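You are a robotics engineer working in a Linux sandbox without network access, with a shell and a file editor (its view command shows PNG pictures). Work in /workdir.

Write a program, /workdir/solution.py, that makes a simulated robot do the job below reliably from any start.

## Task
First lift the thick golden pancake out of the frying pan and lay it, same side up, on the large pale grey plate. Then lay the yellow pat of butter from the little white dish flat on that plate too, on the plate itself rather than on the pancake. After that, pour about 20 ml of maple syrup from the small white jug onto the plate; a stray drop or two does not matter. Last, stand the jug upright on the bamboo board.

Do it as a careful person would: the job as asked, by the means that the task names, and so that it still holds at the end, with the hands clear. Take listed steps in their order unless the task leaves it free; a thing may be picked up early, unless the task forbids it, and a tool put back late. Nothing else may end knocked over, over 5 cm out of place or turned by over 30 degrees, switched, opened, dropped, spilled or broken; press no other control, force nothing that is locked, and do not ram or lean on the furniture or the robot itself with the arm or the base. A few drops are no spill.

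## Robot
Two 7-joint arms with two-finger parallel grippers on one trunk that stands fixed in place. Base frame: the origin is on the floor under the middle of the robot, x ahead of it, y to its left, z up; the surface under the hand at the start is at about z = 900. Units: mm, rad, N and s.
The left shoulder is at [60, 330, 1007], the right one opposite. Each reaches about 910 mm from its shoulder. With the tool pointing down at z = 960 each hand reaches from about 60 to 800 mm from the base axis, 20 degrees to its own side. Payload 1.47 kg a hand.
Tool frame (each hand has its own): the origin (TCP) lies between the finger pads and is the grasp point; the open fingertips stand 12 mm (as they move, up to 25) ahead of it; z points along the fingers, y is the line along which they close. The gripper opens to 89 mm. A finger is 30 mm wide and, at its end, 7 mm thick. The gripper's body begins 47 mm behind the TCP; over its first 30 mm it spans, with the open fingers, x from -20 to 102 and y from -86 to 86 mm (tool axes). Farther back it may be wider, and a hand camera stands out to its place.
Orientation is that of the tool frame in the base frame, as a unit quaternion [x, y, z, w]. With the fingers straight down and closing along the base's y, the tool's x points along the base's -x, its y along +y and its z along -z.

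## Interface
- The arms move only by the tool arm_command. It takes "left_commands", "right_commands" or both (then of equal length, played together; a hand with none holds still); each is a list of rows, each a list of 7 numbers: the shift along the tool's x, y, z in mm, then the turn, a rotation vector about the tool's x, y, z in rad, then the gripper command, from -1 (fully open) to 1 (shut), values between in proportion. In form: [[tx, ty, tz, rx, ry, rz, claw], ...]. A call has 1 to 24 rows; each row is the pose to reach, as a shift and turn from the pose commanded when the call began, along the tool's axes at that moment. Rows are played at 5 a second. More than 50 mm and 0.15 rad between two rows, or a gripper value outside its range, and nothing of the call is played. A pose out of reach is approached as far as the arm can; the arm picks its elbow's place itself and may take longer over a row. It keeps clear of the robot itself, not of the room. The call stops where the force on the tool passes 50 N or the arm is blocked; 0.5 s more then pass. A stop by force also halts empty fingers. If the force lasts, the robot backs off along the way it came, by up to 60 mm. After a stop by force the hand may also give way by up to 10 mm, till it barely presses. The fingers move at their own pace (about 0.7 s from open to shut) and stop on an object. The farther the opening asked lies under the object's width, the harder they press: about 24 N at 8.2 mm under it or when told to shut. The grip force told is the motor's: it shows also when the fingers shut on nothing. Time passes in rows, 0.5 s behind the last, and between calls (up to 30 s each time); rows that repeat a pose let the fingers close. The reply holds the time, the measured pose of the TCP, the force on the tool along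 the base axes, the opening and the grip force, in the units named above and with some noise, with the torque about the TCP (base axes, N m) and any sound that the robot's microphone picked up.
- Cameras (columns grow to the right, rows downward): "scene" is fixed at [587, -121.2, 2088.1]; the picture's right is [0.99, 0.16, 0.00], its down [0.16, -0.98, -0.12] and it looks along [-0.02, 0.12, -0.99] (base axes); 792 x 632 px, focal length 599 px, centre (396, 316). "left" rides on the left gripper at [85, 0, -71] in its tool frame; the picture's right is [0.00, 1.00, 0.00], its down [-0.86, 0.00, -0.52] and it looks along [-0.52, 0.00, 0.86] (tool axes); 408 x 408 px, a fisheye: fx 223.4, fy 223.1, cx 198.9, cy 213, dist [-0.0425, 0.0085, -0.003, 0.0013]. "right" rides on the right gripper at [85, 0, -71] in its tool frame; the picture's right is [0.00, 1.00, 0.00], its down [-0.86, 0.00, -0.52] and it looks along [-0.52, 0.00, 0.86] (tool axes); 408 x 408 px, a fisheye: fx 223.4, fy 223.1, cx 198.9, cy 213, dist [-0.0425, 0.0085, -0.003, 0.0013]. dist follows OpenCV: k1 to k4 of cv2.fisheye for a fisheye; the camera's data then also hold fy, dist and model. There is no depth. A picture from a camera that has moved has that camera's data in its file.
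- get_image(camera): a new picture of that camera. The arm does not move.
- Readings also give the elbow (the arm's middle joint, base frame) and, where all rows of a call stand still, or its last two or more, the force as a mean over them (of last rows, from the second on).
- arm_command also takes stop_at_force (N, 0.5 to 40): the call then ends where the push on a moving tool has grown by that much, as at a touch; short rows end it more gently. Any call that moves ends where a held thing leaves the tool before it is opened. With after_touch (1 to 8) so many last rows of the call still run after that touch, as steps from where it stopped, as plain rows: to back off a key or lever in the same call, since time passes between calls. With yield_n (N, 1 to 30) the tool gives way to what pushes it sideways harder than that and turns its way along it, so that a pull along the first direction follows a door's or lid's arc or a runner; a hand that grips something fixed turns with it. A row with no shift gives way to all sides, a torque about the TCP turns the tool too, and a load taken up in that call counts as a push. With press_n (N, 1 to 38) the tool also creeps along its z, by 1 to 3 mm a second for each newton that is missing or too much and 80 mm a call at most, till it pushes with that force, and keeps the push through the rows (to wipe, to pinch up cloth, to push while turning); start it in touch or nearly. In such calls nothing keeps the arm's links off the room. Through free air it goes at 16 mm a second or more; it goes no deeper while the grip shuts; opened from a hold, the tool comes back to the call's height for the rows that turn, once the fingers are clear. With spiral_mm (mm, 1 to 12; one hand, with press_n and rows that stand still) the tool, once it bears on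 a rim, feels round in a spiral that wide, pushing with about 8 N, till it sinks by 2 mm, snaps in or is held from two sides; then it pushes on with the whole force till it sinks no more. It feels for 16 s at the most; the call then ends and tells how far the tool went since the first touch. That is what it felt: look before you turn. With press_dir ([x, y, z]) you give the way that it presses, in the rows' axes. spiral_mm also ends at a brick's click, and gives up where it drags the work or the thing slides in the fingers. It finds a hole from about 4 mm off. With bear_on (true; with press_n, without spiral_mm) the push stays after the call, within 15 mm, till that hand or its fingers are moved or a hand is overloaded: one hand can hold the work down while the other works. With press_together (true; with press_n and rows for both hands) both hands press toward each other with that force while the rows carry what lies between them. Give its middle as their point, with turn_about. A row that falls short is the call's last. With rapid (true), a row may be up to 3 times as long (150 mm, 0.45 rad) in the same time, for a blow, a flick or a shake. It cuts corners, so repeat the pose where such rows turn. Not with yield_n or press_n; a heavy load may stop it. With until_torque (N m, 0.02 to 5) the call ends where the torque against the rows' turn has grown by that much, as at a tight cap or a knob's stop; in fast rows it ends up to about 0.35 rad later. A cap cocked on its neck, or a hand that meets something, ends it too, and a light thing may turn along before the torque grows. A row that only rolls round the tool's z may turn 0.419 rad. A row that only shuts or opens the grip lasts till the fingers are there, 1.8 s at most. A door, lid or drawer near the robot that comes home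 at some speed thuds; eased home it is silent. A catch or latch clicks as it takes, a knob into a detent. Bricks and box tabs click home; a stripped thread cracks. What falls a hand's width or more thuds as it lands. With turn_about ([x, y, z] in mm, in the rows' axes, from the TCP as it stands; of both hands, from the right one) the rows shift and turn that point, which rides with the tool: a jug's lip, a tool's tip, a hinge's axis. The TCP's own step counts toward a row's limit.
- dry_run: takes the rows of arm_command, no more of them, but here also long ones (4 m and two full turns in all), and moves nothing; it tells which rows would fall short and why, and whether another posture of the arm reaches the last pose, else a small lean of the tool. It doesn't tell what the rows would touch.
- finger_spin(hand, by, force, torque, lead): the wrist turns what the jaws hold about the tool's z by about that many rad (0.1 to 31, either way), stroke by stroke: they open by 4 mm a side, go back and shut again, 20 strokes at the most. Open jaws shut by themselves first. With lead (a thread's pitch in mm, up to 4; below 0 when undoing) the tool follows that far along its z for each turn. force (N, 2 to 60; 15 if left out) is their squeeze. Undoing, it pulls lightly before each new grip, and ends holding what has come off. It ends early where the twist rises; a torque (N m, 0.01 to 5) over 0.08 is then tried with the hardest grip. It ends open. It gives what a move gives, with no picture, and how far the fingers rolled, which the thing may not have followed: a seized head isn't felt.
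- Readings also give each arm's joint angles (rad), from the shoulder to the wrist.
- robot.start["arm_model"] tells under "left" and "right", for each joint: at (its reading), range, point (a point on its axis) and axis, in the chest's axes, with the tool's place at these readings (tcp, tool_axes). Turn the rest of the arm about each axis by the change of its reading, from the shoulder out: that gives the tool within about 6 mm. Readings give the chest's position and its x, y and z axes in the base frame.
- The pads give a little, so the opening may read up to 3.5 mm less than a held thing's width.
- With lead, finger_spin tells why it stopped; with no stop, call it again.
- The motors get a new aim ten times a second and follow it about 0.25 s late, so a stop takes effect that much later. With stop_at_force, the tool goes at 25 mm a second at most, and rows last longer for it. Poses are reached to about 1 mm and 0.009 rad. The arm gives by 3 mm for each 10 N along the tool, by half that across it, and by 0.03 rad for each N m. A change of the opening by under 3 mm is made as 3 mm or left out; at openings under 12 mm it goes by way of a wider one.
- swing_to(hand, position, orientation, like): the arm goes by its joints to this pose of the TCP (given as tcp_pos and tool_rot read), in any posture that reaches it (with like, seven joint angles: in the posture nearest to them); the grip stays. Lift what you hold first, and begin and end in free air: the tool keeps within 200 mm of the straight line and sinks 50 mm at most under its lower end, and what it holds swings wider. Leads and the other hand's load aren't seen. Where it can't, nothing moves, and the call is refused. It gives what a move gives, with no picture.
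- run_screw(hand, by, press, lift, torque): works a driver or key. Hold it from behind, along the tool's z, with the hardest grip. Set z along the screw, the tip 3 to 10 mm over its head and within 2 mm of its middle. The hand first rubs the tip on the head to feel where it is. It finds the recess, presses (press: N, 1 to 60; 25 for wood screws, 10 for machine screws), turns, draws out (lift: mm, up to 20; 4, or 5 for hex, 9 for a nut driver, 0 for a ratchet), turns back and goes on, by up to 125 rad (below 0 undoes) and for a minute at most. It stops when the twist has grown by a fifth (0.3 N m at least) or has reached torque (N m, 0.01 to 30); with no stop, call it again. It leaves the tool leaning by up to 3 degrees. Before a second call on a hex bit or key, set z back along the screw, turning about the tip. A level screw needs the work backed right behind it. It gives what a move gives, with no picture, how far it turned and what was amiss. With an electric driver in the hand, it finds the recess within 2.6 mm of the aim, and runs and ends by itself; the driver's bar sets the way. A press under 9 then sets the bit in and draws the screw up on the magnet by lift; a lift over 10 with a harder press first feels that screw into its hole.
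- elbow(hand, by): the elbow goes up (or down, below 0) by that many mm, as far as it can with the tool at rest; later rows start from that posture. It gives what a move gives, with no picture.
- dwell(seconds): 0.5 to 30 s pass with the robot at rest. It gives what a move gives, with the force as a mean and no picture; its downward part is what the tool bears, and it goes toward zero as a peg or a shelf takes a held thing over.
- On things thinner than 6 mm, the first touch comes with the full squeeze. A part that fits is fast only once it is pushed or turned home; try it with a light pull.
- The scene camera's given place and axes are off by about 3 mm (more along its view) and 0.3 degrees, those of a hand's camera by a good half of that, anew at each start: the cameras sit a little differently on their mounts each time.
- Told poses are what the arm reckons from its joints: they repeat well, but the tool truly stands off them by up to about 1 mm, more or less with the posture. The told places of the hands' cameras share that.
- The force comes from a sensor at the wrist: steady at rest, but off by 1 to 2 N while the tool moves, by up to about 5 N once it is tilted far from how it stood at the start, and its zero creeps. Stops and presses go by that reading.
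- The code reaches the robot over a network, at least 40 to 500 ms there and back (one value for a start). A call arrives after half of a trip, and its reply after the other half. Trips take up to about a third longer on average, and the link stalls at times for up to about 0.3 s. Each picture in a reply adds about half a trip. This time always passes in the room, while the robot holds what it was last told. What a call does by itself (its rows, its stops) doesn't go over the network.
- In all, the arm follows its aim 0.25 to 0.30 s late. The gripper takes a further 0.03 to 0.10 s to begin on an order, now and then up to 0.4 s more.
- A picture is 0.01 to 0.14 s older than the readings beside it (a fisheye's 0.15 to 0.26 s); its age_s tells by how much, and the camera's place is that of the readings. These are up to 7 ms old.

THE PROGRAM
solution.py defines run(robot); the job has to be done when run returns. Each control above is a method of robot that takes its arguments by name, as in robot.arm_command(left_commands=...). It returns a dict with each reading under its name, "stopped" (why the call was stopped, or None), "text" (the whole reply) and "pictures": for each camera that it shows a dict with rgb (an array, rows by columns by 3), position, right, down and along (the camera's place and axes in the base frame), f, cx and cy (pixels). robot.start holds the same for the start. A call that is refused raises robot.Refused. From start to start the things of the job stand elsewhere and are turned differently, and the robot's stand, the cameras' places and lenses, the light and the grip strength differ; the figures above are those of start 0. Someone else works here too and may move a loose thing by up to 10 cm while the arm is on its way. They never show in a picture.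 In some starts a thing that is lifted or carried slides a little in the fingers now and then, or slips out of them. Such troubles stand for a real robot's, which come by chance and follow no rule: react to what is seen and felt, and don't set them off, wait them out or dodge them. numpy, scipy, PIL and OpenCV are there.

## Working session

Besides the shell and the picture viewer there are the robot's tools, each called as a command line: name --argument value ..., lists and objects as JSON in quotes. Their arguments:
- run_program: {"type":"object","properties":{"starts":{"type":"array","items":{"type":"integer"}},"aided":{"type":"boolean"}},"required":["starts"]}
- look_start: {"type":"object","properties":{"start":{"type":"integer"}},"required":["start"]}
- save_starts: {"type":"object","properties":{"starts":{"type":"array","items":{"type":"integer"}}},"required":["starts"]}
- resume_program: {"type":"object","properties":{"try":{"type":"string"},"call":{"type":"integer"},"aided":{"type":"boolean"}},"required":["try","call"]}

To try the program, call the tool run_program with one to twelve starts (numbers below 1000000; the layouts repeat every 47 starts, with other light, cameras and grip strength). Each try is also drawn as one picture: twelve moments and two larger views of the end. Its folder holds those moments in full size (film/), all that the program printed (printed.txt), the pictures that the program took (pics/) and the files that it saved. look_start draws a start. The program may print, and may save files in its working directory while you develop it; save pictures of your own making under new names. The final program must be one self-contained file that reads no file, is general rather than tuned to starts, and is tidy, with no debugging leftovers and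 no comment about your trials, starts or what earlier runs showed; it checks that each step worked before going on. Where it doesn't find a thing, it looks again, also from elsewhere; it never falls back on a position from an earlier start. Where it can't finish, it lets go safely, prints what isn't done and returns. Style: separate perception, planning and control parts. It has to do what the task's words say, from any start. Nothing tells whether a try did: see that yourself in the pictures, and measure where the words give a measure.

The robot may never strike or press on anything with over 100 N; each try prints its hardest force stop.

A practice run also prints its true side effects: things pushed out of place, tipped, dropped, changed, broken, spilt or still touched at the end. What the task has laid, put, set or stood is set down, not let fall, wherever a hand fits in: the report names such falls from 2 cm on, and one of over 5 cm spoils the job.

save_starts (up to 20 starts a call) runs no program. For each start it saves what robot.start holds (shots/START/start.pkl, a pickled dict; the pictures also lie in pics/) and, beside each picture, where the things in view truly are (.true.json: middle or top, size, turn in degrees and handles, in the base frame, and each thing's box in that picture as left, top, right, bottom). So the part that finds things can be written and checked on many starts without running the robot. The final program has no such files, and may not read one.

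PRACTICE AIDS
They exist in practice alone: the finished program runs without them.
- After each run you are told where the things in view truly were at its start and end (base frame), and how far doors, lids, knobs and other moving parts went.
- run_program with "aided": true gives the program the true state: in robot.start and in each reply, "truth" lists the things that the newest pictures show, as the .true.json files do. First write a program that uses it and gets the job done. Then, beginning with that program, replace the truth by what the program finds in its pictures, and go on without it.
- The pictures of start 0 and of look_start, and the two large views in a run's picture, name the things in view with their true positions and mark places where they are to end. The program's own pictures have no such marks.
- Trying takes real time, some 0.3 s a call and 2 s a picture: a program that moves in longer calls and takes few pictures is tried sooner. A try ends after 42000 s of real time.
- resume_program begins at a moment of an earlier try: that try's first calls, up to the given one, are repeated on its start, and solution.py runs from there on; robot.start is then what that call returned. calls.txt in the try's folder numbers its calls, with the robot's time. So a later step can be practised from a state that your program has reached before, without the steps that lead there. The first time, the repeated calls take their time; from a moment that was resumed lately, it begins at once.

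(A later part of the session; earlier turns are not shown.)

```bash
cd /workdir; cmp solution.py /tmp/sol_059.py && echo same; wc -l src/*.py solution.py; cat src/e_job.py
```

```text
same
    87 src/a_head.py
   374 src/b_perception.py
   285 src/c_planning.py
   163 src/d_control.py
   383 src/e_job.py
    19 src/x_base.py
    21 src/x_butter.py
    15 src/x_dump.py
    16 src/x_rel.py
    19 src/x_total.py
    24 src/x_weigh.py
    47 src/z_debug.py
  1292 solution.py
  2745 total
# ======================================================================================
# The job
# ======================================================================================

ATTEMPTS = 5
NEARBY = 130.0   # how far from its last known place a thing is looked for
FLOW_SECONDS = 3.0


class Job:
    """The left hand serves the pancake and the butter, the right hand works the jug."""

    def __init__(self, robot):
        self.robot = robot
        self.left, self.right = Arm(robot, "left"), Arm(robot, "right")
        self.plate = self.pancake = self.butter = self.jug = self.board_spot = None
        self.overview = None
        self.butter_grips = 0   # each new grip is a little firmer
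        self.meter = SyrupMeter()

    # ---- looking ---------------------------------------------------------------------

    def scene_picture(self):
        return Picture(self.robot.get_image(camera="scene")["pictures"]["scene"])

    def rough_places(self, arm, find, last=None):
        """Where a thing may be: where it was, then by the scene camera, then by the hand's."""
        workplace = arm.shoulder[:2] * [1, 0.6] + [400, 0], 520
        if last:
            yield last
        if self.overview and (thing := find(self.overview, *workplace)):
            yield thing
        self.left.rest()
        self.right.rest()
        self.overview = self.scene_picture()
        if thing := find(self.overview, *workplace):
            yield thing
        for pose in search_poses(arm.shoulder):
            arm.travel(pose)
            picture = arm.picture()
            if thing := find(picture, picture.position[:2], 250):
                yield thing

    def look(self, arm, find, near, within, *details):
        """Look for a thing with the hand camera; thrice if need be, as the exposure wavers."""
        sightings = (find(arm.picture(), near, within, *details) for _ in range(3))
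        return next(filter(None, sightings), None)

    def watch(self, arm, find, thing, approach):
        """Follow a thing with the hand camera until two looks running agree on its place."""
        for count in range(8):
            approach(thing)
            seen = self.look(arm, find, thing.xy, NEARBY)
            if seen is None or (count and distance(seen.xy, thing.xy) < 3):
                return seen
            thing = seen
        return None

    def locate(self, name, arm, find, view_of, last):
        """Find a thing with an empty hand, which ends up over it."""
        for rough in self.rough_places(arm, find, last):
            thing = self.watch(arm, find, rough, lambda seen: arm.travel(view_of(seen, arm.shoulder)))
            if thing:
                return thing
        raise Setback(f"the {name} is not to be seen")

    def bring(self, name, arm, find, place, approach):
        """Take a load up to a place, wherever that is by now, and give the place."""
        seen = self.watch(arm, find, place, approach)
        if seen is None and (seen := find(self.scene_picture(), place.xy, 2 * NEARBY)):
            approach(seen)
        if seen is None:
            raise Setback(f"the {name} is not to be seen")
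        return seen

    def on_plate(self, thing):
        return thing is not None and distance(thing.xy, self.plate.xy) < PLATE_FLOOR_RADIUS

    def note_plate(self, plate):
        """Take the plate's new place; what lies on it has gone along."""
        self.pancake, self.butter = (
            replace(thing, xy=thing.xy + plate.xy - self.plate.xy) if self.on_plate(thing) else thing
            for thing in (self.pancake, self.butter))
        self.plate = plate

    def inspect_plate(self):
        """Look at the plate from above with the empty left hand."""
        self.note_plate(self.locate("plate", self.left, find_plate, plate_view, self.plate))

    def true_up_camera(self):
        """Measure how the left camera sits on its mount, by the plate as seen from two sides."""
        arm, pictures = self.left, []
        for turn in (0.0, -np.pi / 2):
            arm.travel(plate_view(self.plate, arm.shoulder, turn))
            pictures.append(arm.picture())
        plates = [find_plate(picture, self.plate.xy, 15) for picture in pictures]
        if all(plates) and np.linalg.norm(offset := camera_offset(pictures, plates)) < 9:
            arm.camera_offset += offset

    def bring_to_plate(self, arm, hover):
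        """Take a load to the pose that hover() gives, wherever the plate is by now."""
        def approach(plate):
            self.note_plate(plate)
            arm.move(hover(), pace=STEADY)

        self.note_plate(self.bring("plate", arm, find_plate, self.plate, approach))

    # ---- the pancake -----------------------------------------------------------------

    def serve_pancake(self):
        arm = self.left
        if not arm.load:
            self.inspect_plate()
            self.pancake = self.locate("pancake", arm, find_pancake, pancake_view, self.pancake)
            if self.on_plate(self.pancake):
                return
            self.pick_pancake()
        self.lay_pancake()
        self.inspect_plate()
        self.pancake = self.look(arm, find_pancake, self.plate.xy, NEARBY)
        if not self.on_plate(self.pancake):
            raise Setback("the pancake does not lie on the plate")

    def pick_pancake(self):
        arm, pancake = self.left, self.pancake
        grip = pancake_grip(pancake, arm.shoulder)
        if grip is None:
            raise Setback("the pancake is out of reach")
        arm.move(grip.backed(50), pace=STEADY)
        touched = arm.move(grip.backed(6), grip.raised(-12), pace=CREEP, touch=3.0)
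        higher = arm.pose.position[2] - grip.position[2]
        if not touched or higher > 25:
            raise Setback("the fingers did not find the floor beside the pancake")
        arm.move(grip.raised(higher + 1.5))
        for gap in PANCAKE_GRIP_GAPS:
            if arm.reading("grasp_force") < PANCAKE_GRIP_FORCE:
                arm.sweep_gap(gap)
        if arm.reading("grasp_force") < 1.0:
            raise Setback("the fingers missed the pancake")
        arm.take_up(replace(pancake, z=pancake.z + higher), PANCAKE_RADIUS, PANCAKE_HEIGHT)
        arm.move(*pancake_route(arm.load, pancake_laid(arm.load, self.plate).raised(HOVER)))

    def lay_pancake(self):
        arm = self.left
        self.bring_to_plate(arm, lambda: pancake_laid(arm.load, self.plate).raised(HOVER))
        self.set_down(arm, pancake_laid(arm.load, self.plate))

    # ---- the butter ------------------------------------------------------------------

    def serve_butter(self):
        arm = self.left
        if not arm.load:
            self.true_up_camera()
            self.butter = self.locate("butter", arm, self.find_butter_or_dish, butter_view, self.butter)
            if self.on_plate(self.butter):
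                return
            self.pick_butter()
        self.lay_butter()
        self.inspect_plate()
        self.pancake = self.look(arm, find_pancake, self.plate.xy, PLATE.radius) or self.pancake
        butter = self.look(arm, find_butter, self.plate.xy, PLATE.radius, self.plate.z)
        if not self.on_plate(butter):
            raise Setback("the butter is not to be seen lying on the plate")
        self.butter = butter

    def find_butter_or_dish(self, picture, near, within):
        """The butter in its dish, on the plate or on the counter; from afar, the dish will do."""
        dish = find_dish(picture, near, within)
        if dish and within > NEARBY:
            return dish
        for ground, ware in ((dish, DISH), (self.plate, PLATE)):
            if ground and (butter := find_butter(picture, ground.xy, ware.radius, ground.z)):
                return butter
        return find_butter(picture, near, within, COUNTER_Z)

    def pick_butter(self):
        arm = self.left
        grip, width = butter_grip(self.butter, arm.shoulder)
        arm.set_gap(BUTTER_OPEN_GAP)
        arm.move(grip.raised(20), pace=GENTLE)
        if arm.move(grip, pace=CREEP, touch=3.0) and arm.pose.position[2] > grip.position[2] + 3:
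            raise Setback("the fingers met something on their way to the butter")
        self.butter_grips += 1
        arm.set_gap(width - BUTTER_SQUEEZE * self.butter_grips)
        arm.take_up(self.butter, BUTTER_SIZE[0] * 0.7, BUTTER_SIZE[2])
        arm.move(grip.raised(HOVER), pace=GENTLE)

    def lay_butter(self):
        arm = self.left

        def laid():
            return butter_laid(arm.load, self.plate, self.pancake, arm.shoulder)

        self.bring_to_plate(arm, lambda: laid().raised(HOVER))
        if not find_butter(arm.whole_picture(), arm.pose.position, 20, self.plate.z + HOVER):
            arm.load = None
            raise Setback("the butter is not in the fingers")
        self.lower(arm, laid())
        self.butter = Sighting(arm.pose.position[:2], self.plate.z)
        self.release_butter()

    def release_butter(self):
        """Let go, and peel the pat off if it has gone along with one of the fingers."""
        arm, grip, gap = self.left, self.left.pose, self.left.gap
        arm.let_go(BUTTER_OPEN_GAP)
        butter = find_butter(arm.whole_picture(), grip.position, 25, self.plate.z)
        dragged = grip.to_tool(butter.foot)[1] if butter else 0.0
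        if abs(dragged) > 4:
            for poses, gaps in butter_peel(grip, gap, np.sign(dragged)):
                arm.glide(poses, gaps)
        arm.move(arm.pose.raised(10), grip.raised(HOVER), pace=GENTLE)
        arm.set_gap(OPEN_GAP)

    # ---- the jug ---------------------------------------------------------------------

    def find_board_spot(self, picture, near, within):
        board = find_room_on_board(picture, near, within)
        return board and jug_spot(*board, self.board_spot, self.right.shoulder)

    @staticmethod
    def find_jug_or_syrup(picture, near, within):
        """The jug on the counter; from afar, the dark spot of its syrup will do."""
        jug = find_jug(picture, near, within)
        if jug is None and within > NEARBY:
            spots = dark_spots(picture, near, within, COUNTER_Z)
            return Sighting(spots[0], COUNTER_Z) if len(spots) else None
        return jug

    def pick_jug(self):
        arm = self.right
        self.left.rest()
        self.board_spot = next(self.rough_places(arm, self.find_board_spot, self.board_spot), None)
        if self.board_spot is None:
            raise Setback("no room for the jug is to be seen on the board")
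        self.jug = self.locate("jug", arm, self.find_jug_or_syrup, jug_view, self.jug)
        grip = jug_grip(self.jug, arm.pose)
        arm.set_gap(2 * JUG_BELLY + 16)
        arm.move(grip.raised(75), pace=STEADY)
        if arm.move(grip, pace=GENTLE, touch=3.0) and arm.pose.position[2] > grip.position[2] + 3:
            raise Setback("the hand met something on its way down to the jug")
        arm.set_gap(0.0)
        if abs(arm.reading("finger_gap") - 2 * JUG_BELLY) > 4:
            raise Setback("the fingers missed the jug's belly")
        pose = arm.pose
        centred = pose.to_room(pose.to_tool(self.jug.foot) * [1, 0, 1])
        arm.take_up(replace(self.jug, xy=centred[:2]), JUG_BELLY, JUG_LIP[1])
        arm.move(pose.raised(JUG_CARRY_Z - self.jug.z), pace=GENTLE)

    def pour_syrup(self):
        arm, meter = self.right, self.meter
        if not arm.load:
            self.pick_jug()
            arm.move(jug_facing(arm.load, self.plate.xy, arm.shoulder, JUG_CARRY_Z), pace=STEADY)
        self.bring_to_plate(arm, lambda: jug_facing(arm.load, self.plate.xy, arm.shoulder))
        spot = syrup_spot(self.plate, self.pancake, self.butter)

        def tilted(tilt):
            return pour_pose(arm.load, spot, arm.shoulder, tilt)

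        arm.move(tilted(SAFE_TILT).raised(30), tilted(SAFE_TILT), pace=STEADY)
        tilt, step = SAFE_TILT, FIRST_TILT - SAFE_TILT
        try:
            while not meter.enough:
                if arm.load_has_slid:
                    raise Setback("the jug has slid in the fingers")
                if tilt + step > LAST_TILT:
                    raise DeadEnd("no more syrup comes")
                tilt += step
                arm.move(tilted(tilt), pace=CREEP)
                arm.wait(FLOW_SECONDS)
                meter.update(step, self.measure_puddle(spot))
                step = meter.next_step
        finally:
            arm.move(*map(tilted, np.linspace(tilt, SAFE_TILT, 12)[1:]), pace=STEADY)
            arm.wait(FLOW_SECONDS)   # the last drop falls on the plate
            arm.move(tilted(SAFE_TILT).raised(30), pace=STEADY)
        print(f"Poured about {meter.poured:.0f} ml of syrup.")

    def measure_puddle(self, spot):
        picture = self.right.picture()
        plate = find_plate(picture, self.plate.xy, NEARBY)
        if plate and distance(plate.xy, self.plate.xy) > 20:
            raise Setback("the plate has moved under the jug")
        picture.hide(cylinder(self.pancake.foot, PANCAKE_RADIUS + 7, PANCAKE_HEIGHT + 3))
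        picture.hide(cylinder(self.butter.foot, BUTTER_SIZE[0], BUTTER_SIZE[2] + 3))
        puddle = puddle_volume(picture, spot)
        if puddle is None:
            raise Setback("the place of the puddle is not in view")
        return puddle

    def stand_jug(self):
        if not self.right.load:
            if self.jug_is_on_board():
                return
            self.pick_jug()
        self.set_jug_on_board()
        if not self.jug_is_on_board():
            raise DeadEnd("the jug is not to be seen standing on the board")

    def jug_is_on_board(self):
        """Look for the upright jug at its spot, with the empty hand and then from the scene camera."""
        arm, spot = self.right, self.board_spot
        with suppress(Setback):
            arm.travel(jug_view(replace(spot, yaw=outward(spot.xy, arm.shoulder)), arm.shoulder))
        if self.look(arm, find_jug, spot.xy, 30, BOARD_Z):
            return True
        arm.rest()
        return find_jug(self.scene_picture(), spot.xy, 30, BOARD_Z) is not None

    def set_jug_on_board(self):
        arm = self.right

        def approach(spot):
            self.board_spot = spot
            arm.move(jug_facing(arm.load, spot.xy, arm.shoulder), pace=STEADY)

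        spot = self.bring("board", arm, self.find_board_spot, self.board_spot, approach)
        standing = arm.load.standing_at(spot.xy, spot.z, outward(spot.xy, arm.shoulder))
        arm.move(standing.raised(HOVER), pace=STEADY)
        self.set_down(arm, standing.raised(-6), slack=np.inf if arm.load_has_slid else 25.0)

    # ---- letting go, and trying again ------------------------------------------------

    def lower(self, arm, pose, slack=20.0):
        """Lower the load until it rests, which may be higher than planned by the slack."""
        if arm.move(pose, pace=GENTLE, touch=4.0) and arm.pose.position[2] > pose.position[2] + slack:
            raise Setback("something is in the way of setting the load down")

    def set_down(self, arm, pose, slack=20.0):
        """Lower the load, let go of it and lift the fingers clear."""
        height = arm.load.height
        self.lower(arm, pose, slack)
        arm.let_go(OPEN_GAP)
        arm.move(arm.pose.raised(height + 20), pace=GENTLE)

    def put_back(self, arm):
        """Set what the hand holds down where it was taken from."""
        grip = arm.load.grip
        if distance(arm.pose.position, grip.position) > 10:
            arm.move(arm.pose.no_lower_than(grip.position[2] + 85), grip.backed(85), pace=STEADY)
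        self.set_down(arm, grip, slack=np.inf)

    def recover(self, arm):
        """Keep a load that is well held; otherwise empty the hand and lift it clear."""
        if arm.load and not arm.feels_something():
            arm.load = None
        if arm.load and arm.load_has_slid:
            self.put_back(arm)
        if not arm.load:
            arm.set_gap(min(arm.reading("finger_gap") + 20, OPEN_GAP))
            arm.rise(TRAVEL_Z)
            arm.set_gap(OPEN_GAP)

    def attempt(self, name, step, arm):
        for _ in range(ATTEMPTS):
            try:
                step()
                return True
            except (Setback, self.robot.Refused) as setback:
                print(f"Could not {name} at this attempt: {setback}")
                with suppress(Setback, self.robot.Refused):
                    self.recover(arm)
                if isinstance(setback, DeadEnd):
                    break
        return False

    def run(self):
        steps = [("lay the pancake on the plate", self.serve_pancake, self.left),
                 ("lay the butter on the plate", self.serve_butter, self.left),
                 ("pour the syrup", self.pour_syrup, self.right),
                 ("stand the jug on the board", self.stand_jug, self.right)]
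        while steps and self.attempt(*steps[0]):
            steps.pop(0)
        for arm in (self.left, self.right):
            with suppress(Setback, self.robot.Refused):
                if arm.load:
                    self.put_back(arm)
                arm.rest()
        print("Not done: " + "; ".join(step[0] for step in steps) if steps else "All done.")


def run(robot):
    Job(robot).run()
```

```bash
cd /workdir; cat src/a_head.py src/d_control.py; ls; ls tries 2>/dev/null | tail -30
```

```text
"""Lay a pancake and a pat of butter on the plate, pour 20 ml of syrup beside them and
stand the jug on the board.

The parts, in order: what the things are like, perception (pictures to places), planning
(places to tool poses), control (tool poses to robot calls) and the job itself.
Lengths are in mm, angles in rad, forces in N, all in the base frame.
"""
from contextlib import suppress
from dataclasses import dataclass, replace
from itertools import product

import cv2
import numpy as np
from scipy import ndimage
from scipy.spatial.transform import Rotation

# ======================================================================================
# The things and the robot
# ======================================================================================

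COUNTER_Z = 900.0
BOARD_Z = COUNTER_Z + 18
PAN_FLOOR_Z = COUNTER_Z + 44
PAN_RIM_Z = COUNTER_Z + 86


@dataclass(frozen=True)
class Crockery:
    radius: float
    rim_z: float
    floor_z: float


PLATE = Crockery(117.0, COUNTER_Z + 24, COUNTER_Z + 6)
DISH = Crockery(49.5, COUNTER_Z + 19, COUNTER_Z + 8)
PLATE_FLOOR_RADIUS = 78.0

PANCAKE_RADIUS, PANCAKE_HEIGHT = 43.0, 33.0
PANCAKE_CRUST_RADIUS = 37.5                  # of its browned top
BUTTER_SIZE = (26.0, 22.0, 11.0)
JUG_BELLY, JUG_RIM = 30.0, 25.0              # radii
JUG_HEIGHT = 77.0
JUG_LIP = (32.5, 80.0)                       # from the jug's axis, and over its foot
SYRUP_DEPTH_PER_REDNESS = 7.9                # syrup this deep passes e times more red than green

OPEN_GAP = 89.0
FINGER_HALF_WIDTH = 15.0
CAMERA_IN_TOOL = np.array([85.0, 0.0, -71.0])
CAMERA_HOUSING_IN_TOOL = np.array([102.0, 0.0, -47.0])
WRIST_BEHIND_TCP, WRIST_OFFSET, ARM_LENGTH = 247.0, 76.0, 649.0
UP = np.array([0.0, 0.0, 1.0])


def tips_ahead(gap):
    """How far the fingertips stand ahead of the TCP: they swing on 55 mm links."""
    return np.sqrt(55.0 ** 2 - (gap / 2 - 8.9) ** 2) - 30.0


def heading(angle):
    """Level unit vector(s), as x and y."""
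    return np.stack([np.cos(angle), np.sin(angle)], axis=-1)


def bearing(vector):
    return float(np.arctan2(vector[1], vector[0]))


def wrap(angle, period=2 * np.pi):
    return (angle + period / 2) % period - period / 2


def at_height(xy, z):
    xy = np.asarray(xy, float)[..., :2]
    return np.concatenate([xy, np.broadcast_to(z, xy.shape[:-1])[..., None]], axis=-1)


def distance(a, b):
    """Level distance between places."""
    return np.linalg.norm(np.asarray(a)[..., :2] - np.asarray(b)[..., :2], axis=-1)


def cylinder(foot, radius, height):
    """Points round the top and the bottom of an upright cylinder."""
    ring = foot[:2] + radius * heading(np.linspace(0, 2 * np.pi, 24, endpoint=False))
    return np.concatenate([at_height(ring, foot[2]), at_height(ring, foot[2] + height)])


# ======================================================================================
# Control
# ======================================================================================

# The longest shift and turn of one row.
BRISK, STEADY, GENTLE, CREEP = (42.0, 0.13), (22.0, 0.08), (10.0, 0.06), (3.0, 0.03)
MAX_ROWS = 24
ELBOW_UP = [0, 0, 0, 1.4, 0, 1.4, 0]
TRAVEL_Z = COUNTER_Z + 130   # an empty hand's TCP passes over everything at this height


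class Setback(Exception):
    """A step did not go as planned; it may be tried again."""


class DeadEnd(Setback):
    """A setback that trying again would not mend."""


class Arm:
    """One arm with its gripper and camera."""

    def __init__(self, robot, side):
        self.robot, self.side = robot, side
        self.reply = robot.start
        self.shoulder = np.add(robot.start["chest position"],
                               robot.start["arm_model"][side]["point"][0])
        self.gap = OPEN_GAP
        self.yaw = 0.0
        self.load = None
        self.camera_offset = np.zeros(2)

    def reading(self, name):
        return np.array(self.reply[f"{self.side}_{name}"])

    @property
    def axes(self):
        return Rotation.from_quat(self.reading("tool_rot")).as_matrix()

    @property
    def pose(self):
        axes = self.axes
        yaw = self.yaw + wrap(np.arctan2(axes[0, 1], -axes[1, 1]) - self.yaw)
        lean, bank = np.arctan2(axes[2, 0], -axes[2, 2]), np.arcsin(axes[2, 1])
        return Pose(self.reading("tcp_pos"), yaw, lean, bank)

    @property
    def load_has_slid(self):
        """Whether the fingers have closed in on a narrower part of the load."""
        return self.reading("finger_gap") < self.load.gap - 2.0

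    def wait(self, seconds):
        self.reply = self.robot.dwell(seconds=seconds)

    def feels_something(self):
        """Whether the fingers press on anything; the force is noisy, so it is read thrice."""
        forces = []
        for _ in range(3):
            self.wait(0.5)
            forces.append(self.reading("grasp_force"))
        return np.mean(forces) > 0.45 and self.reading("finger_gap") > 4

    def take_up(self, thing, radius, height):
        self.load = Load(thing, self.pose, float(self.reading("finger_gap")), radius, height)

    def let_go(self, gap):
        self.load = None
        self.set_gap(gap)

    def whole_picture(self):
        data = self.robot.get_image(camera=self.side)["pictures"][self.side]
        return Picture(data, self.camera_offset)

    def picture(self):
        """A new picture from the hand camera, without the fingers and what they hold."""
        picture = self.whole_picture()
        for hull in finger_hulls(self.reading("finger_gap")) + ([self.load.hull] if self.load else []):
            picture.hide(self.pose.to_room(hull))
        return picture

    def rows(self, poses):
        position, axes = self.reading("tcp_pos"), self.axes
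        return [[*(pose.position - position) @ axes,
                 *Rotation.from_matrix(axes.T @ pose.axes).as_rotvec(), self.claw(self.gap)]
                for pose in poses]

    @staticmethod
    def claw(gap):
        return 1 - 2 * gap / OPEN_GAP

    def is_at(self, pose):
        miss = self.rows([pose])[0]
        return np.linalg.norm(miss[:3]) < 10 and np.linalg.norm(miss[3:6]) < 0.05

    def play(self, rows, touch=None):
        """Play rows; tells whether they ended at a touch."""
        arguments = {f"{self.side}_commands": np.array(rows, float).tolist()}
        if touch:
            arguments["stop_at_force"] = touch
        self.reply = self.robot.arm_command(**arguments)
        stopped = self.reply["stopped"]
        if stopped and "left the tool" in stopped:
            raise Setback("the load slipped")
        if stopped and not (touch and "as much as was asked" in stopped):
            raise Setback(stopped)
        return bool(stopped)

    def move(self, *waypoints, pace=BRISK, touch=None):
        """Go through waypoints; with touch (N), stop at that force and tell whether it came."""
        path = [self.pose]
        for waypoint in waypoints:
            path += path[-1].steps_to(waypoint, *pace)
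        for first in range(1, len(path), MAX_ROWS):
            poses = path[first:first + MAX_ROWS]
            self.yaw = poses[len(poses) // 2].yaw
            if self.play(self.rows(poses), touch):
                return True
            if not self.is_at(poses[-1]):
                raise Setback(f"the {self.side} arm fell short of its pose")
        return False

    def travel(self, goal):
        """Take the empty hand to a pose, over the top of everything unless it is close by."""
        here = self.pose
        if distance(here.position, goal.position) < 40 and abs(here.yaw - goal.yaw) < 0.5:
            self.move(goal, pace=STEADY)
        else:
            self.move(here.no_lower_than(TRAVEL_Z), goal.no_lower_than(TRAVEL_Z), goal)

    def set_gap(self, gap):
        self.gap = gap
        self.play([[0, 0, 0, 0, 0, 0, self.claw(gap)]])

    def glide(self, poses, gaps):
        """Go through poses, a row each, with an opening for each."""
        rows = np.array(self.rows(poses))
        rows[:, 6] = self.claw(gaps)
        self.gap = gaps[-1]
        self.play([*rows, rows[-1]])

    def sweep_gap(self, gap):
        """Change the opening while the hand makes up for the fingertips' swing."""
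        gaps = np.linspace(self.gap, gap, 1 + max(1, int(abs(gap - self.gap) / 5)))[1:]
        self.glide([self.pose.backed(swing) for swing in tips_ahead(gaps) - tips_ahead(self.gap)], gaps)

    def rise(self, z):
        """Go straight up to a height, or as far as the arm can."""
        if self.pose.position[2] < z - 5:
            with suppress(Setback):
                self.move(self.pose.no_lower_than(z), pace=STEADY)

    def rest(self):
        """Swing to the rest pose, with the elbow up."""
        goal = rest_pose(self.shoulder)
        if self.is_at(goal):
            return
        self.rise(TRAVEL_Z + 70)
        self.reply = self.robot.swing_to(
            hand=self.side, position=goal.position.tolist(),
            orientation=Rotation.from_matrix(goal.axes).as_quat().tolist(), like=ELBOW_UP)
        self.yaw = goal.yaw


build.sh
dev
pics
runs
shots
solution.py
src
start0
```

```bash
cd /workdir; cat src/c_planning.py; ls runs | tail -40
```

```text
# ======================================================================================
# Planning
# ======================================================================================

WRIST_RANGE = 2.95
LOOK_DOWN_LEAN = 0.5       # the hand camera then looks straight down
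BUTTER_LEAN = 0.7          # only the pads' corners touch the sticky butter
JUG_LEAN = np.radians(20)  # the palm clears the jug, and the camera stays high as it pours
JUG_CARRY_Z = COUNTER_Z + 45   # of its foot: just over plate and pancake
JUG_LOOK_Z = COUNTER_Z + 85    # the camera then takes in the whole plate
JUG_EASY_REACH = 710.0     # from the shoulder; the hand can still rise straight off the jug
HOVER = 42.0               # how high a load waits over its place
BUTTER_OPEN_GAP, BUTTER_PEEL_GAP = 42.0, 14.0
BUTTER_SQUEEZE = 1.3       # about 1 N
PANCAKE_GRIP_GAPS = (61.0, 55.0)
PANCAKE_GRIP_FORCE = 3.0   # enough to carry it, well short of a dent

SYRUP_ML = 20.0
SYRUP_ML_PER_RAD = 130.0   # what a jug of this shape gives as it tips past its first drop
UNSEEN_ML = 2.4            # too thin to see, or still on its way when the puddle is looked at
SAFE_TILT, FIRST_TILT, LAST_TILT = np.radians([28.0, 43.0, 88.0])
TILT_STEPS = np.radians([0.8, 3.0])   # the least and the most between two looks


@dataclass(frozen=True)
class Pose:
    """A tool pose.

    The camera's side faces the yaw, and the fingers lean that way from straight down.
    The yaw is not wrapped: it also tells which way round the wrist has turned.
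    The fingers close along a line that rises by the bank towards the tool's y.
    """
    position: np.ndarray
    yaw: float
    lean: float
    bank: float = 0.0

    @classmethod
    def bringing(cls, tool_point, place, *angles):
        """The pose that brings a point of the tool to a place."""
        return cls(place - cls(place, *angles).axes @ tool_point, *angles)

    @property
    def angles(self):
        return np.array([self.yaw, self.lean, self.bank])

    @property
    def axes(self):
        return Rotation.from_euler("ZXY", [self.yaw, np.pi - self.bank, self.lean]).as_matrix()

    def to_room(self, tool_points):
        return self.position + tool_points @ self.axes.T

    def to_tool(self, points):
        return (points - self.position) @ self.axes

    def raised(self, by):
        return replace(self, position=self.position + UP * by)

    def backed(self, by):
        return replace(self, position=self.position - self.axes[:, 2] * by)

    def no_lower_than(self, z):
        return self.raised(max(0.0, z - self.position[2]))

    def steps_to(self, goal, shift, turn):
        """Even steps to another pose, none longer than the given shift and turn."""
        travel, turning = goal.position - self.position, goal.angles - self.angles
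        count = int(np.ceil(max(np.linalg.norm(travel) / shift, np.linalg.norm(turning) / turn, 1)))
        return [Pose(self.position + share * travel, *(self.angles + share * turning))
                for share in np.arange(1, count + 1) / count]


@dataclass(frozen=True)
class Load:
    """A held thing: how it stood and was gripped, and the cylinder that it fits in."""
    thing: Sighting
    grip: Pose
    gap: float
    radius: float
    height: float

    @property
    def hull(self):
        return self.grip.to_tool(cylinder(self.thing.foot, self.radius, self.height))

    def standing_at(self, xy, z, yaw):
        """The tool pose at which the thing stands, as upright as it was, at a place."""
        return Pose.bringing(self.grip.to_tool(self.thing.foot), at_height(xy, z), yaw, self.grip.lean)


def finger_hulls(gap):
    """The corners of each finger with its links, in the tool frame."""
    tip = tips_ahead(gap) + 1
    section = [(-1, tip), (10, tip), (-1, -45), (45, -45)]
    return [np.array([(x, side * (gap / 2 + y), z) for x in (-17, 17) for y, z in section])
            for side in (-1, 1)]


def low_corner(gap, side=0):
    """The lowest point of a leaning pad (side -1 or 1) or between both, in the tool frame."""
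    return np.array([-FINGER_HALF_WIDTH, side * gap / 2, tips_ahead(gap)])


def view_from_above(xy, z, yaw, lean=LOOK_DOWN_LEAN):
    """The tool pose that puts the hand camera at a place."""
    return Pose.bringing(CAMERA_IN_TOOL, at_height(xy, z), yaw, lean)


def outward(xy, shoulder):
    """The yaw at which the wrist is in the middle of its range."""
    return bearing(xy - shoulder[:2])


def in_reach(pose, shoulder):
    """Whether the wrist is within an arm's length of the shoulder, with a little to spare."""
    x, y, z = pose.to_tool(shoulder)
    return np.hypot(np.hypot(x, y) - WRIST_OFFSET, z + WRIST_BEHIND_TCP) < ARM_LENGTH - 5


def rest_pose(shoulder):
    """High up and out to the arm's own side: clear of the work and of the scene camera's view."""
    return Pose(shoulder + [240, 170 * np.sign(shoulder[1]), 190], 0.0, 0.0)


def search_poses(shoulder):
    """High views that together cover what an arm can reach."""
    inward = -np.sign(shoulder[1])
    views = [(380, 0.0), (380, 0.4 * inward), (420, 0.8 * inward), (680, 0.5 * inward), (680, 0.0)]
    return [view_from_above(shoulder[:2] + reach * heading(yaw), COUNTER_Z + 370, yaw)
            for reach, yaw in views]


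def plate_view(plate, shoulder, turn=0.0):
    return view_from_above(plate.xy, plate.z + 240, outward(plate.xy, shoulder) + turn)


def pancake_view(pancake, shoulder):
    yaw = outward(pancake.xy, shoulder)
    reach = min(distance(pancake.xy, shoulder), 820)
    return view_from_above(shoulder[:2] + reach * heading(yaw), pancake.z + 195, yaw)


def pancake_grip(pancake, shoulder):
    """The most upright pose in reach with the open fingertips on the floor beside the pancake."""
    yaw = outward(pancake.xy, shoulder) - 0.15
    for lean in np.arange(0.1, 0.75, 0.02):
        grip = Pose.bringing(UP * (tips_ahead(OPEN_GAP) - 10), pancake.foot, yaw, lean)
        grip = grip.raised(pancake.z - grip.to_room(low_corner(OPEN_GAP))[2])
        if in_reach(grip.backed(-5), shoulder) and in_reach(grip.backed(70), shoulder):
            return grip
    return None


def butter_grip(butter, shoulder):
    """A pose with the pads' corners at the middle of the pat's sides, and the width between them.

    The hand leans in from the side, which keeps the wrist away from the shoulder.
    """
    sideways = outward(butter.xy, shoulder) - np.pi / 2
    quarter_turns = round((sideways - butter.yaw) / (np.pi / 2))
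    width = BUTTER_SIZE[1 - quarter_turns % 2]
    yaw = butter.yaw + quarter_turns * np.pi / 2
    return Pose.bringing(low_corner(width), butter.foot + 4.5 * UP, yaw, BUTTER_LEAN), width


def butter_view(butter, shoulder):
    return butter_grip(butter, shoulder)[0].raised(55)


def jug_view(jug, shoulder):
    """Over the jug, already turned along its spout and leaning as far as the arm's reach allows."""
    middle = outward(jug.xy, shoulder)
    yaw = middle + np.clip(wrap(jug.yaw - middle), -WRIST_RANGE, WRIST_RANGE)
    views = [view_from_above(jug.xy, jug.z + 230, yaw, lean) for lean in np.linspace(JUG_LEAN, 0, 6)]
    return next((view for view in views if in_reach(view.raised(15), shoulder)), views[-1])


def jug_grip(jug, view):
    """By the belly, from the handle's side."""
    return Pose.bringing(UP * tips_ahead(2 * JUG_BELLY), jug.foot + 22.5 * UP, view.yaw, view.lean)


def jug_facing(load, xy, shoulder, z=JUG_LOOK_Z):
    """The carried jug held short of a place, so that the camera sees that place past it."""
    yaw = outward(xy, shoulder)
    return load.standing_at(xy - 135 * heading(yaw), z, yaw)


def pancake_laid(load, plate):
    """Off the plate's middle, away from both arms, to leave room for butter and syrup."""
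    return load.standing_at(plate.xy + 42 * heading(0.4), plate.z, 0.2)


def pancake_route(load, goal):
    """Up gently, level until clear of the pan if it lay in that, then down to the goal."""
    lift = PAN_RIM_Z + 20 - load.thing.z if load.thing.z > PLATE.rim_z else HOVER + 10
    lifted = load.grip.backed(lift / np.cos(load.grip.lean))
    way = at_height(goal.position - lifted.position, 0.0)
    way *= min(1.0, 200 / np.linalg.norm(way))
    return [load.grip.backed(5), load.grip.backed(15), load.grip.backed(35), lifted,
            replace(lifted, position=lifted.position + way), goal]


def butter_laid(load, plate, pancake, shoulder):
    """On the plate's flat floor, far enough round from the pancake for the fingers to fit."""
    spots = plate.xy + 57 * heading(bearing(pancake.xy - plate.xy) + np.radians([110, 125, 150, 180]))
    xy = spots[np.argmax(np.minimum(distance(spots, pancake.xy), 82))]
    return load.standing_at(xy, plate.z + 0.5, outward(xy, shoulder) - 1.3)


def butter_peel(grip, gap, side):
    """Moves (poses and openings) that free a pat which was let go but clings to one side's pad.

    The hand banks, puts the other fingertip on top of the pat, and holds it down with that
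    while it banks back and so lifts the clinging pad away.
    """
    def about(side, place, gaps, banks):
        gaps, banks = np.broadcast_arrays(gaps, banks)
        return [Pose.bringing(low_corner(gap, side), place, grip.yaw, grip.lean, bank)
                for gap, bank in zip(gaps, banks)], gaps

    top = PLATE.floor_z + BUTTER_SIZE[2]
    pad = at_height(grip.to_room(low_corner(gap, side)), top - 6)
    bank = -side * np.arcsin(6.5 / BUTTER_PEEL_GAP)
    banking = about(side, pad, BUTTER_OPEN_GAP, np.linspace(0, bank, 10))
    closing = about(side, pad, np.linspace(BUTTER_OPEN_GAP, BUTTER_PEEL_GAP, 11), bank)
    fingertip = at_height(closing[0][-1].to_room(low_corner(BUTTER_PEEL_GAP, -side)), top - 0.5)
    peeling = about(-side, fingertip, BUTTER_PEEL_GAP, np.linspace(bank, 0.15 * side, 12))
    return banking, closing, peeling


def syrup_spot(plate, pancake, butter):
    """The place on the plate's flat floor with the most room for a puddle."""
    xy = plate.xy + 42 * heading(np.linspace(0, 2 * np.pi, 72))
    room = np.minimum(distance(xy, pancake.xy) - PANCAKE_RADIUS, distance(xy, butter.xy) - 35)
    return xy[np.argmax(room)]


def jug_spot(places, room, chosen, shoulder):
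    """A roomy place in easy reach, close to the one chosen before or else to the board's middle."""
    near = chosen.xy if chosen else places.mean(axis=0)
    stretch = np.maximum(distance(places, shoulder) - JUG_EASY_REACH, 0)
    merit = 5 * np.minimum(room, 75) - 5 * stretch - distance(places, near)
    fits = room > JUG_BELLY + 20
    return Sighting(places[fits][np.argmax(merit[fits])], BOARD_Z) if fits.any() else None


def pour_pose(load, spot, shoulder, tilt):
    """The jug tilted with its lip over a spot, as low as jug and hand stay over the pancake.

    The spout points back across the arm, so that the wrist comes nearer as the jug tips.
    """
    jug = load.thing
    lip = load.grip.to_tool(jug.foot + at_height(heading(jug.yaw) * JUG_LIP[0], JUG_LIP[1]))
    yaw = outward(spot, shoulder) - np.radians(115)
    pose = Pose.bringing(lip, at_height(spot, 0.0), yaw, load.grip.lean - tilt)
    lowest = pose.to_room(np.vstack([load.hull, CAMERA_HOUSING_IN_TOOL]))[:, 2].min()
    return pose.raised(PLATE.floor_z + PANCAKE_HEIGHT + 6 - lowest)


class SyrupMeter:
    """Reckons what has been poured, and how much farther to tilt.

    It blends two measures: the puddle, and the tilt since the first drop fell. Tilt counts
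    only as far as the puddle grows with it, since the jug may turn back in the fingers.
    """

    def __init__(self):
        self.poured, self.puddle = UNSEEN_ML, 0.0

    @property
    def enough(self):
        return self.poured > SYRUP_ML - 1.2

    @property
    def next_step(self):
        return np.clip((SYRUP_ML - self.poured) / SYRUP_ML_PER_RAD, *TILT_STEPS)

    def update(self, step, puddle):
        by_tilt = self.poured + np.clip(1.8 * (puddle - self.puddle), 0, step * SYRUP_ML_PER_RAD)
        self.poured = 0.6 * by_tilt + 0.4 * (puddle + UNSEEN_ML)
        self.puddle = puddle


054_start20089
054_start20094
054_start8067
054_start9076
056_start20001
056_start20022
056_start20042
056_start20043
056_start20094
056_start9076
057_start20001
057_start20042
057_start20043
057_start20094
057_start9076
058_start105954
058_start128702
058_start188176
058_start369563
058_start413452
058_start444002
058_start591913
058_start641097
058_start712554
058_start80631
058_start891168
058_start90816
059_start119323
059_start162467
059_start173490
059_start232497
059_start267718
059_start289460
059_start418404
059_start423603
059_start75905
059_start769054
060_start289460
061_start289460
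062_start289460
```

```bash
cd /workdir; d=$(ls -d runs/059*289460*); cat $d/printed.txt; sed -n 68,175p $d/calls.txt | cut -c1-220
```

```text
Could not pour the syrup at this attempt: the jug has slid in the fingers
Could not pour the syrup at this attempt: the load slipped
Could not pour the syrup at this attempt: the load slipped
Could not pour the syrup at this attempt: the load slipped
Could not pour the syrup at this attempt: the jug has slid in the fingers
Not done: pour the syrup; stand the jug on the board
68 103.2 s arm_command
69 104.6 s arm_command
70 108.4 s arm_command
71 109.7 s arm_command
72 111.5 s arm_command
73 116.4 s arm_command
74 117.6 s arm_command
75 117.8 s get_image
76 118.9 s arm_command
77 119.1 s get_image
78 124.9 s arm_command
79 126.5 s arm_command
80 129.4 s arm_command
81 133.2 s dwell
82 134.4 s arm_command
83 135.7 s dwell
84 136.9 s dwell
85 138.1 s dwell
86 143.7 s arm_command
87 149.2 s arm_command
88 151.7 s arm_command
89 153.1 s arm_command
90 155.8 s arm_command
91 156.7 s arm_command
92 157.8 s arm_command
93 159.3 s arm_command
94 159.5 s get_image
95 160.7 s arm_command
96 160.9 s get_image
97 162.3 s arm_command
98 163.6 s arm_command
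99 167.4 s arm_command
100 169.0 s arm_command
101 170.8 s arm_command
102 174.4 s arm_command
103 175.6 s dwell
104 176.9 s dwell
105 178.1 s dwell
106 181.9 s arm_command
107 184.4 s arm_command
108 185.8 s arm_command
109 188.6 s arm_command
110 189.5 s arm_command
111 190.5 s arm_command
112 191.8 s arm_command
113 192.1 s get_image
114 193.4 s arm_command
115 193.7 s get_image
116 195.1 s arm_command
117 196.4 s arm_command
118 200.2 s arm_command
119 201.8 s arm_command
120 203.6 s arm_command
121 207.2 s arm_command
122 208.5 s dwell
123 209.7 s dwell
124 210.9 s dwell
125 214.9 s arm_command
126 217.5 s arm_command
127 218.8 s arm_command
128 221.8 s arm_command
129 222.8 s arm_command
130 223.8 s arm_command
131 225.2 s arm_command
132 225.4 s get_image
133 227.4 s arm_command
134 227.6 s get_image
135 229.0 s arm_command
136 230.4 s arm_command
137 234.1 s arm_command
138 235.9 s arm_command
139 237.7 s arm_command
140 242.3 s arm_command
141 243.6 s dwell
142 244.8 s dwell
143 246.1 s dwell
144 247.7 s arm_command
145 251.0 s arm_command
146 251.2 s get_image
147 252.3 s arm_command
148 252.6 s get_image
149 258.3 s arm_command
150 260.0 s arm_command
151 262.9 s arm_command
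152 266.7 s dwell
153 267.9 s arm_command
154 269.1 s dwell
155 270.3 s dwell
156 271.5 s dwell
157 272.6 s arm_command
158 274.2 s arm_command
159 275.7 s arm_command
160 279.1 s swing_to
```

```bash
cd /workdir; grep -H "Could not" runs/0[3-6]*/printed.txt | sed 's/printed.txt:Could not//; s/at this attempt//' | cut -c1-170 | tail -70; ls runs/059_start423603 runs/059_start423603/film; cat dev/mont.py
```

```text
runs/030_start25/ lay the butter on the plate : the load slipped
runs/030_start25/ lay the butter on the plate : the fingers missed the butter
runs/030_start25/ lay the butter on the plate : the fingers missed the butter
runs/030_start25/ lay the butter on the plate : the fingers missed the butter
runs/030_start27/ lay the butter on the plate : the fingers missed the butter
runs/030_start27/ lay the butter on the plate : the load slipped
runs/030_start27/ lay the butter on the plate : the fingers missed the butter
runs/030_start27/ lay the butter on the plate : the fingers missed the butter
runs/030_start27/ lay the butter on the plate : the fingers missed the butter
runs/045_start105/ pour the syrup : the load slipped
runs/046_start42/ stand the jug on the board : the right arm fell short of its pose
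runs/046_start42/ stand the jug on the board : the hand met something on its way down to the jug
runs/046_start42/ stand the jug on the board : the hand met something on its way down to the jug
runs/046_start42/ stand the jug on the board : the hand met something on its way down to the jug
runs/046_start42/ stand the jug on the board : the right arm fell short of its pose
runs/046_start44/ pour the syrup : the load slipped
runs/047_start3022/ pour the syrup : the load slipped
runs/047_start8067/ lay the butter on the plate : the butter is not in the fingers
runs/047_start8067/ lay the butter on the plate : the left arm fell short of its pose
runs/047_start8067/ lay the butter on the plate : the butter is not to be seen
runs/047_start8067/ lay the butter on the plate : the left arm fell short of its pose
runs/047_start8067/ lay the butter on the plate : the butter is not to be seen
runs/047_start9076/ lay the pancake on the plate : the pancake does not lie on the plate
runs/047_start9076/ lay the pancake on the plate : the pancake is not to be seen
runs/047_start9076/ lay the pancake on the plate : the pancake is not to be seen
runs/047_start9076/ lay the pancake on the plate : the pancake is not to be seen
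runs/047_start9076/ lay the pancake on the plate : the pancake is not to be seen
runs/054_start20042/ pour the syrup : the jug is not to be seen
runs/054_start20042/ pour the syrup : the jug is not to be seen
runs/054_start20042/ pour the syrup : the jug is not to be seen
runs/054_start20042/ pour the syrup : the jug is not to be seen
runs/054_start20042/ pour the syrup : the jug is not to be seen
runs/054_start20043/ pour the syrup : the jug is not to be seen
runs/054_start20043/ pour the syrup : the jug is not to be seen
runs/054_start20043/ pour the syrup : the jug is not to be seen
runs/054_start20043/ pour the syrup : the jug is not to be seen
runs/054_start20043/ pour the syrup : the jug is not to be seen
runs/054_start20067/ lay the butter on the plate : the butter does not lie on the plate
runs/054_start20067/ lay the butter on the plate : the butter is not to be seen
runs/054_start20067/ pour the syrup : the jug is not to be seen
runs/054_start20067/ pour the syrup : the jug is not to be seen
runs/054_start20067/ pour the syrup : the jug is not to be seen
runs/054_start20067/ pour the syrup : the jug is not to be seen
runs/054_start20067/ pour the syrup : the jug is not to be seen
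runs/054_start9076/ pour the syrup : the jug is not to be seen
runs/056_start20022/ pour the syrup : the load slipped
runs/056_start20022/ pour the syrup : the jug is not to be seen
runs/056_start20022/ pour the syrup : the jug is not to be seen
runs/056_start20022/ pour the syrup : the jug is not to be seen
runs/056_start20022/ pour the syrup : the jug is not to be seen
runs/058_start90816/ pour the syrup : the load slipped
runs/059_start289460/ pour the syrup : the jug has slid in the fingers
runs/059_start289460/ pour the syrup : the load slipped
runs/059_start289460/ pour the syrup : the load slipped
runs/059_start289460/ pour the syrup : the load slipped
runs/059_start289460/ pour the syrup : the jug has slid in the fingers
runs/059_start423603/ pour the syrup : the load slipped
runs/059_start423603:
calls.txt
film
film.png
pics
printed.txt
solution.py

runs/059_start423603/film:
00_0s.png
01_15s.png
02_36s.png
03_55s.png
04_77s.png
05_97s.png
06_117s.png
07_138s.png
08_165s.png
09_196s.png
10_233s.png
11_264s.png
import sys,cv2,numpy as np
def mont(files,out,cols=3,scale=1.0,labels=None):
    ims=[]
    for i,f in enumerate(files):
        im=cv2.imread(f) if isinstance(f,str) else f
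        if scale!=1: im=cv2.resize(im,None,fx=scale,fy=scale,interpolation=cv2.INTER_AREA if scale<1 else cv2.INTER_CUBIC)
        im=im.copy()
        l=labels[i] if labels else (f[-28:] if isinstance(f,str) else str(i))
        cv2.putText(im,str(l),(4,14),0,0.45,(0,255,0),1)
        ims.append(im)
    h=max(i.shape[0] for i in ims);w=max(i.shape[1] for i in ims)
    rows=(len(ims)+cols-1)//cols
    M=np.zeros((rows*h,cols*w,3),np.uint8)
    for i,im in enumerate(ims):
        M[i//cols*h:i//cols*h+im.shape[0],i%cols*w:i%cols*w+im.shape[1]]=im
    cv2.imwrite(out,M)
if __name__=='__main__':
    mont(sys.argv[4:],sys.argv[1],int(sys.argv[2]),float(sys.argv[3]))
```

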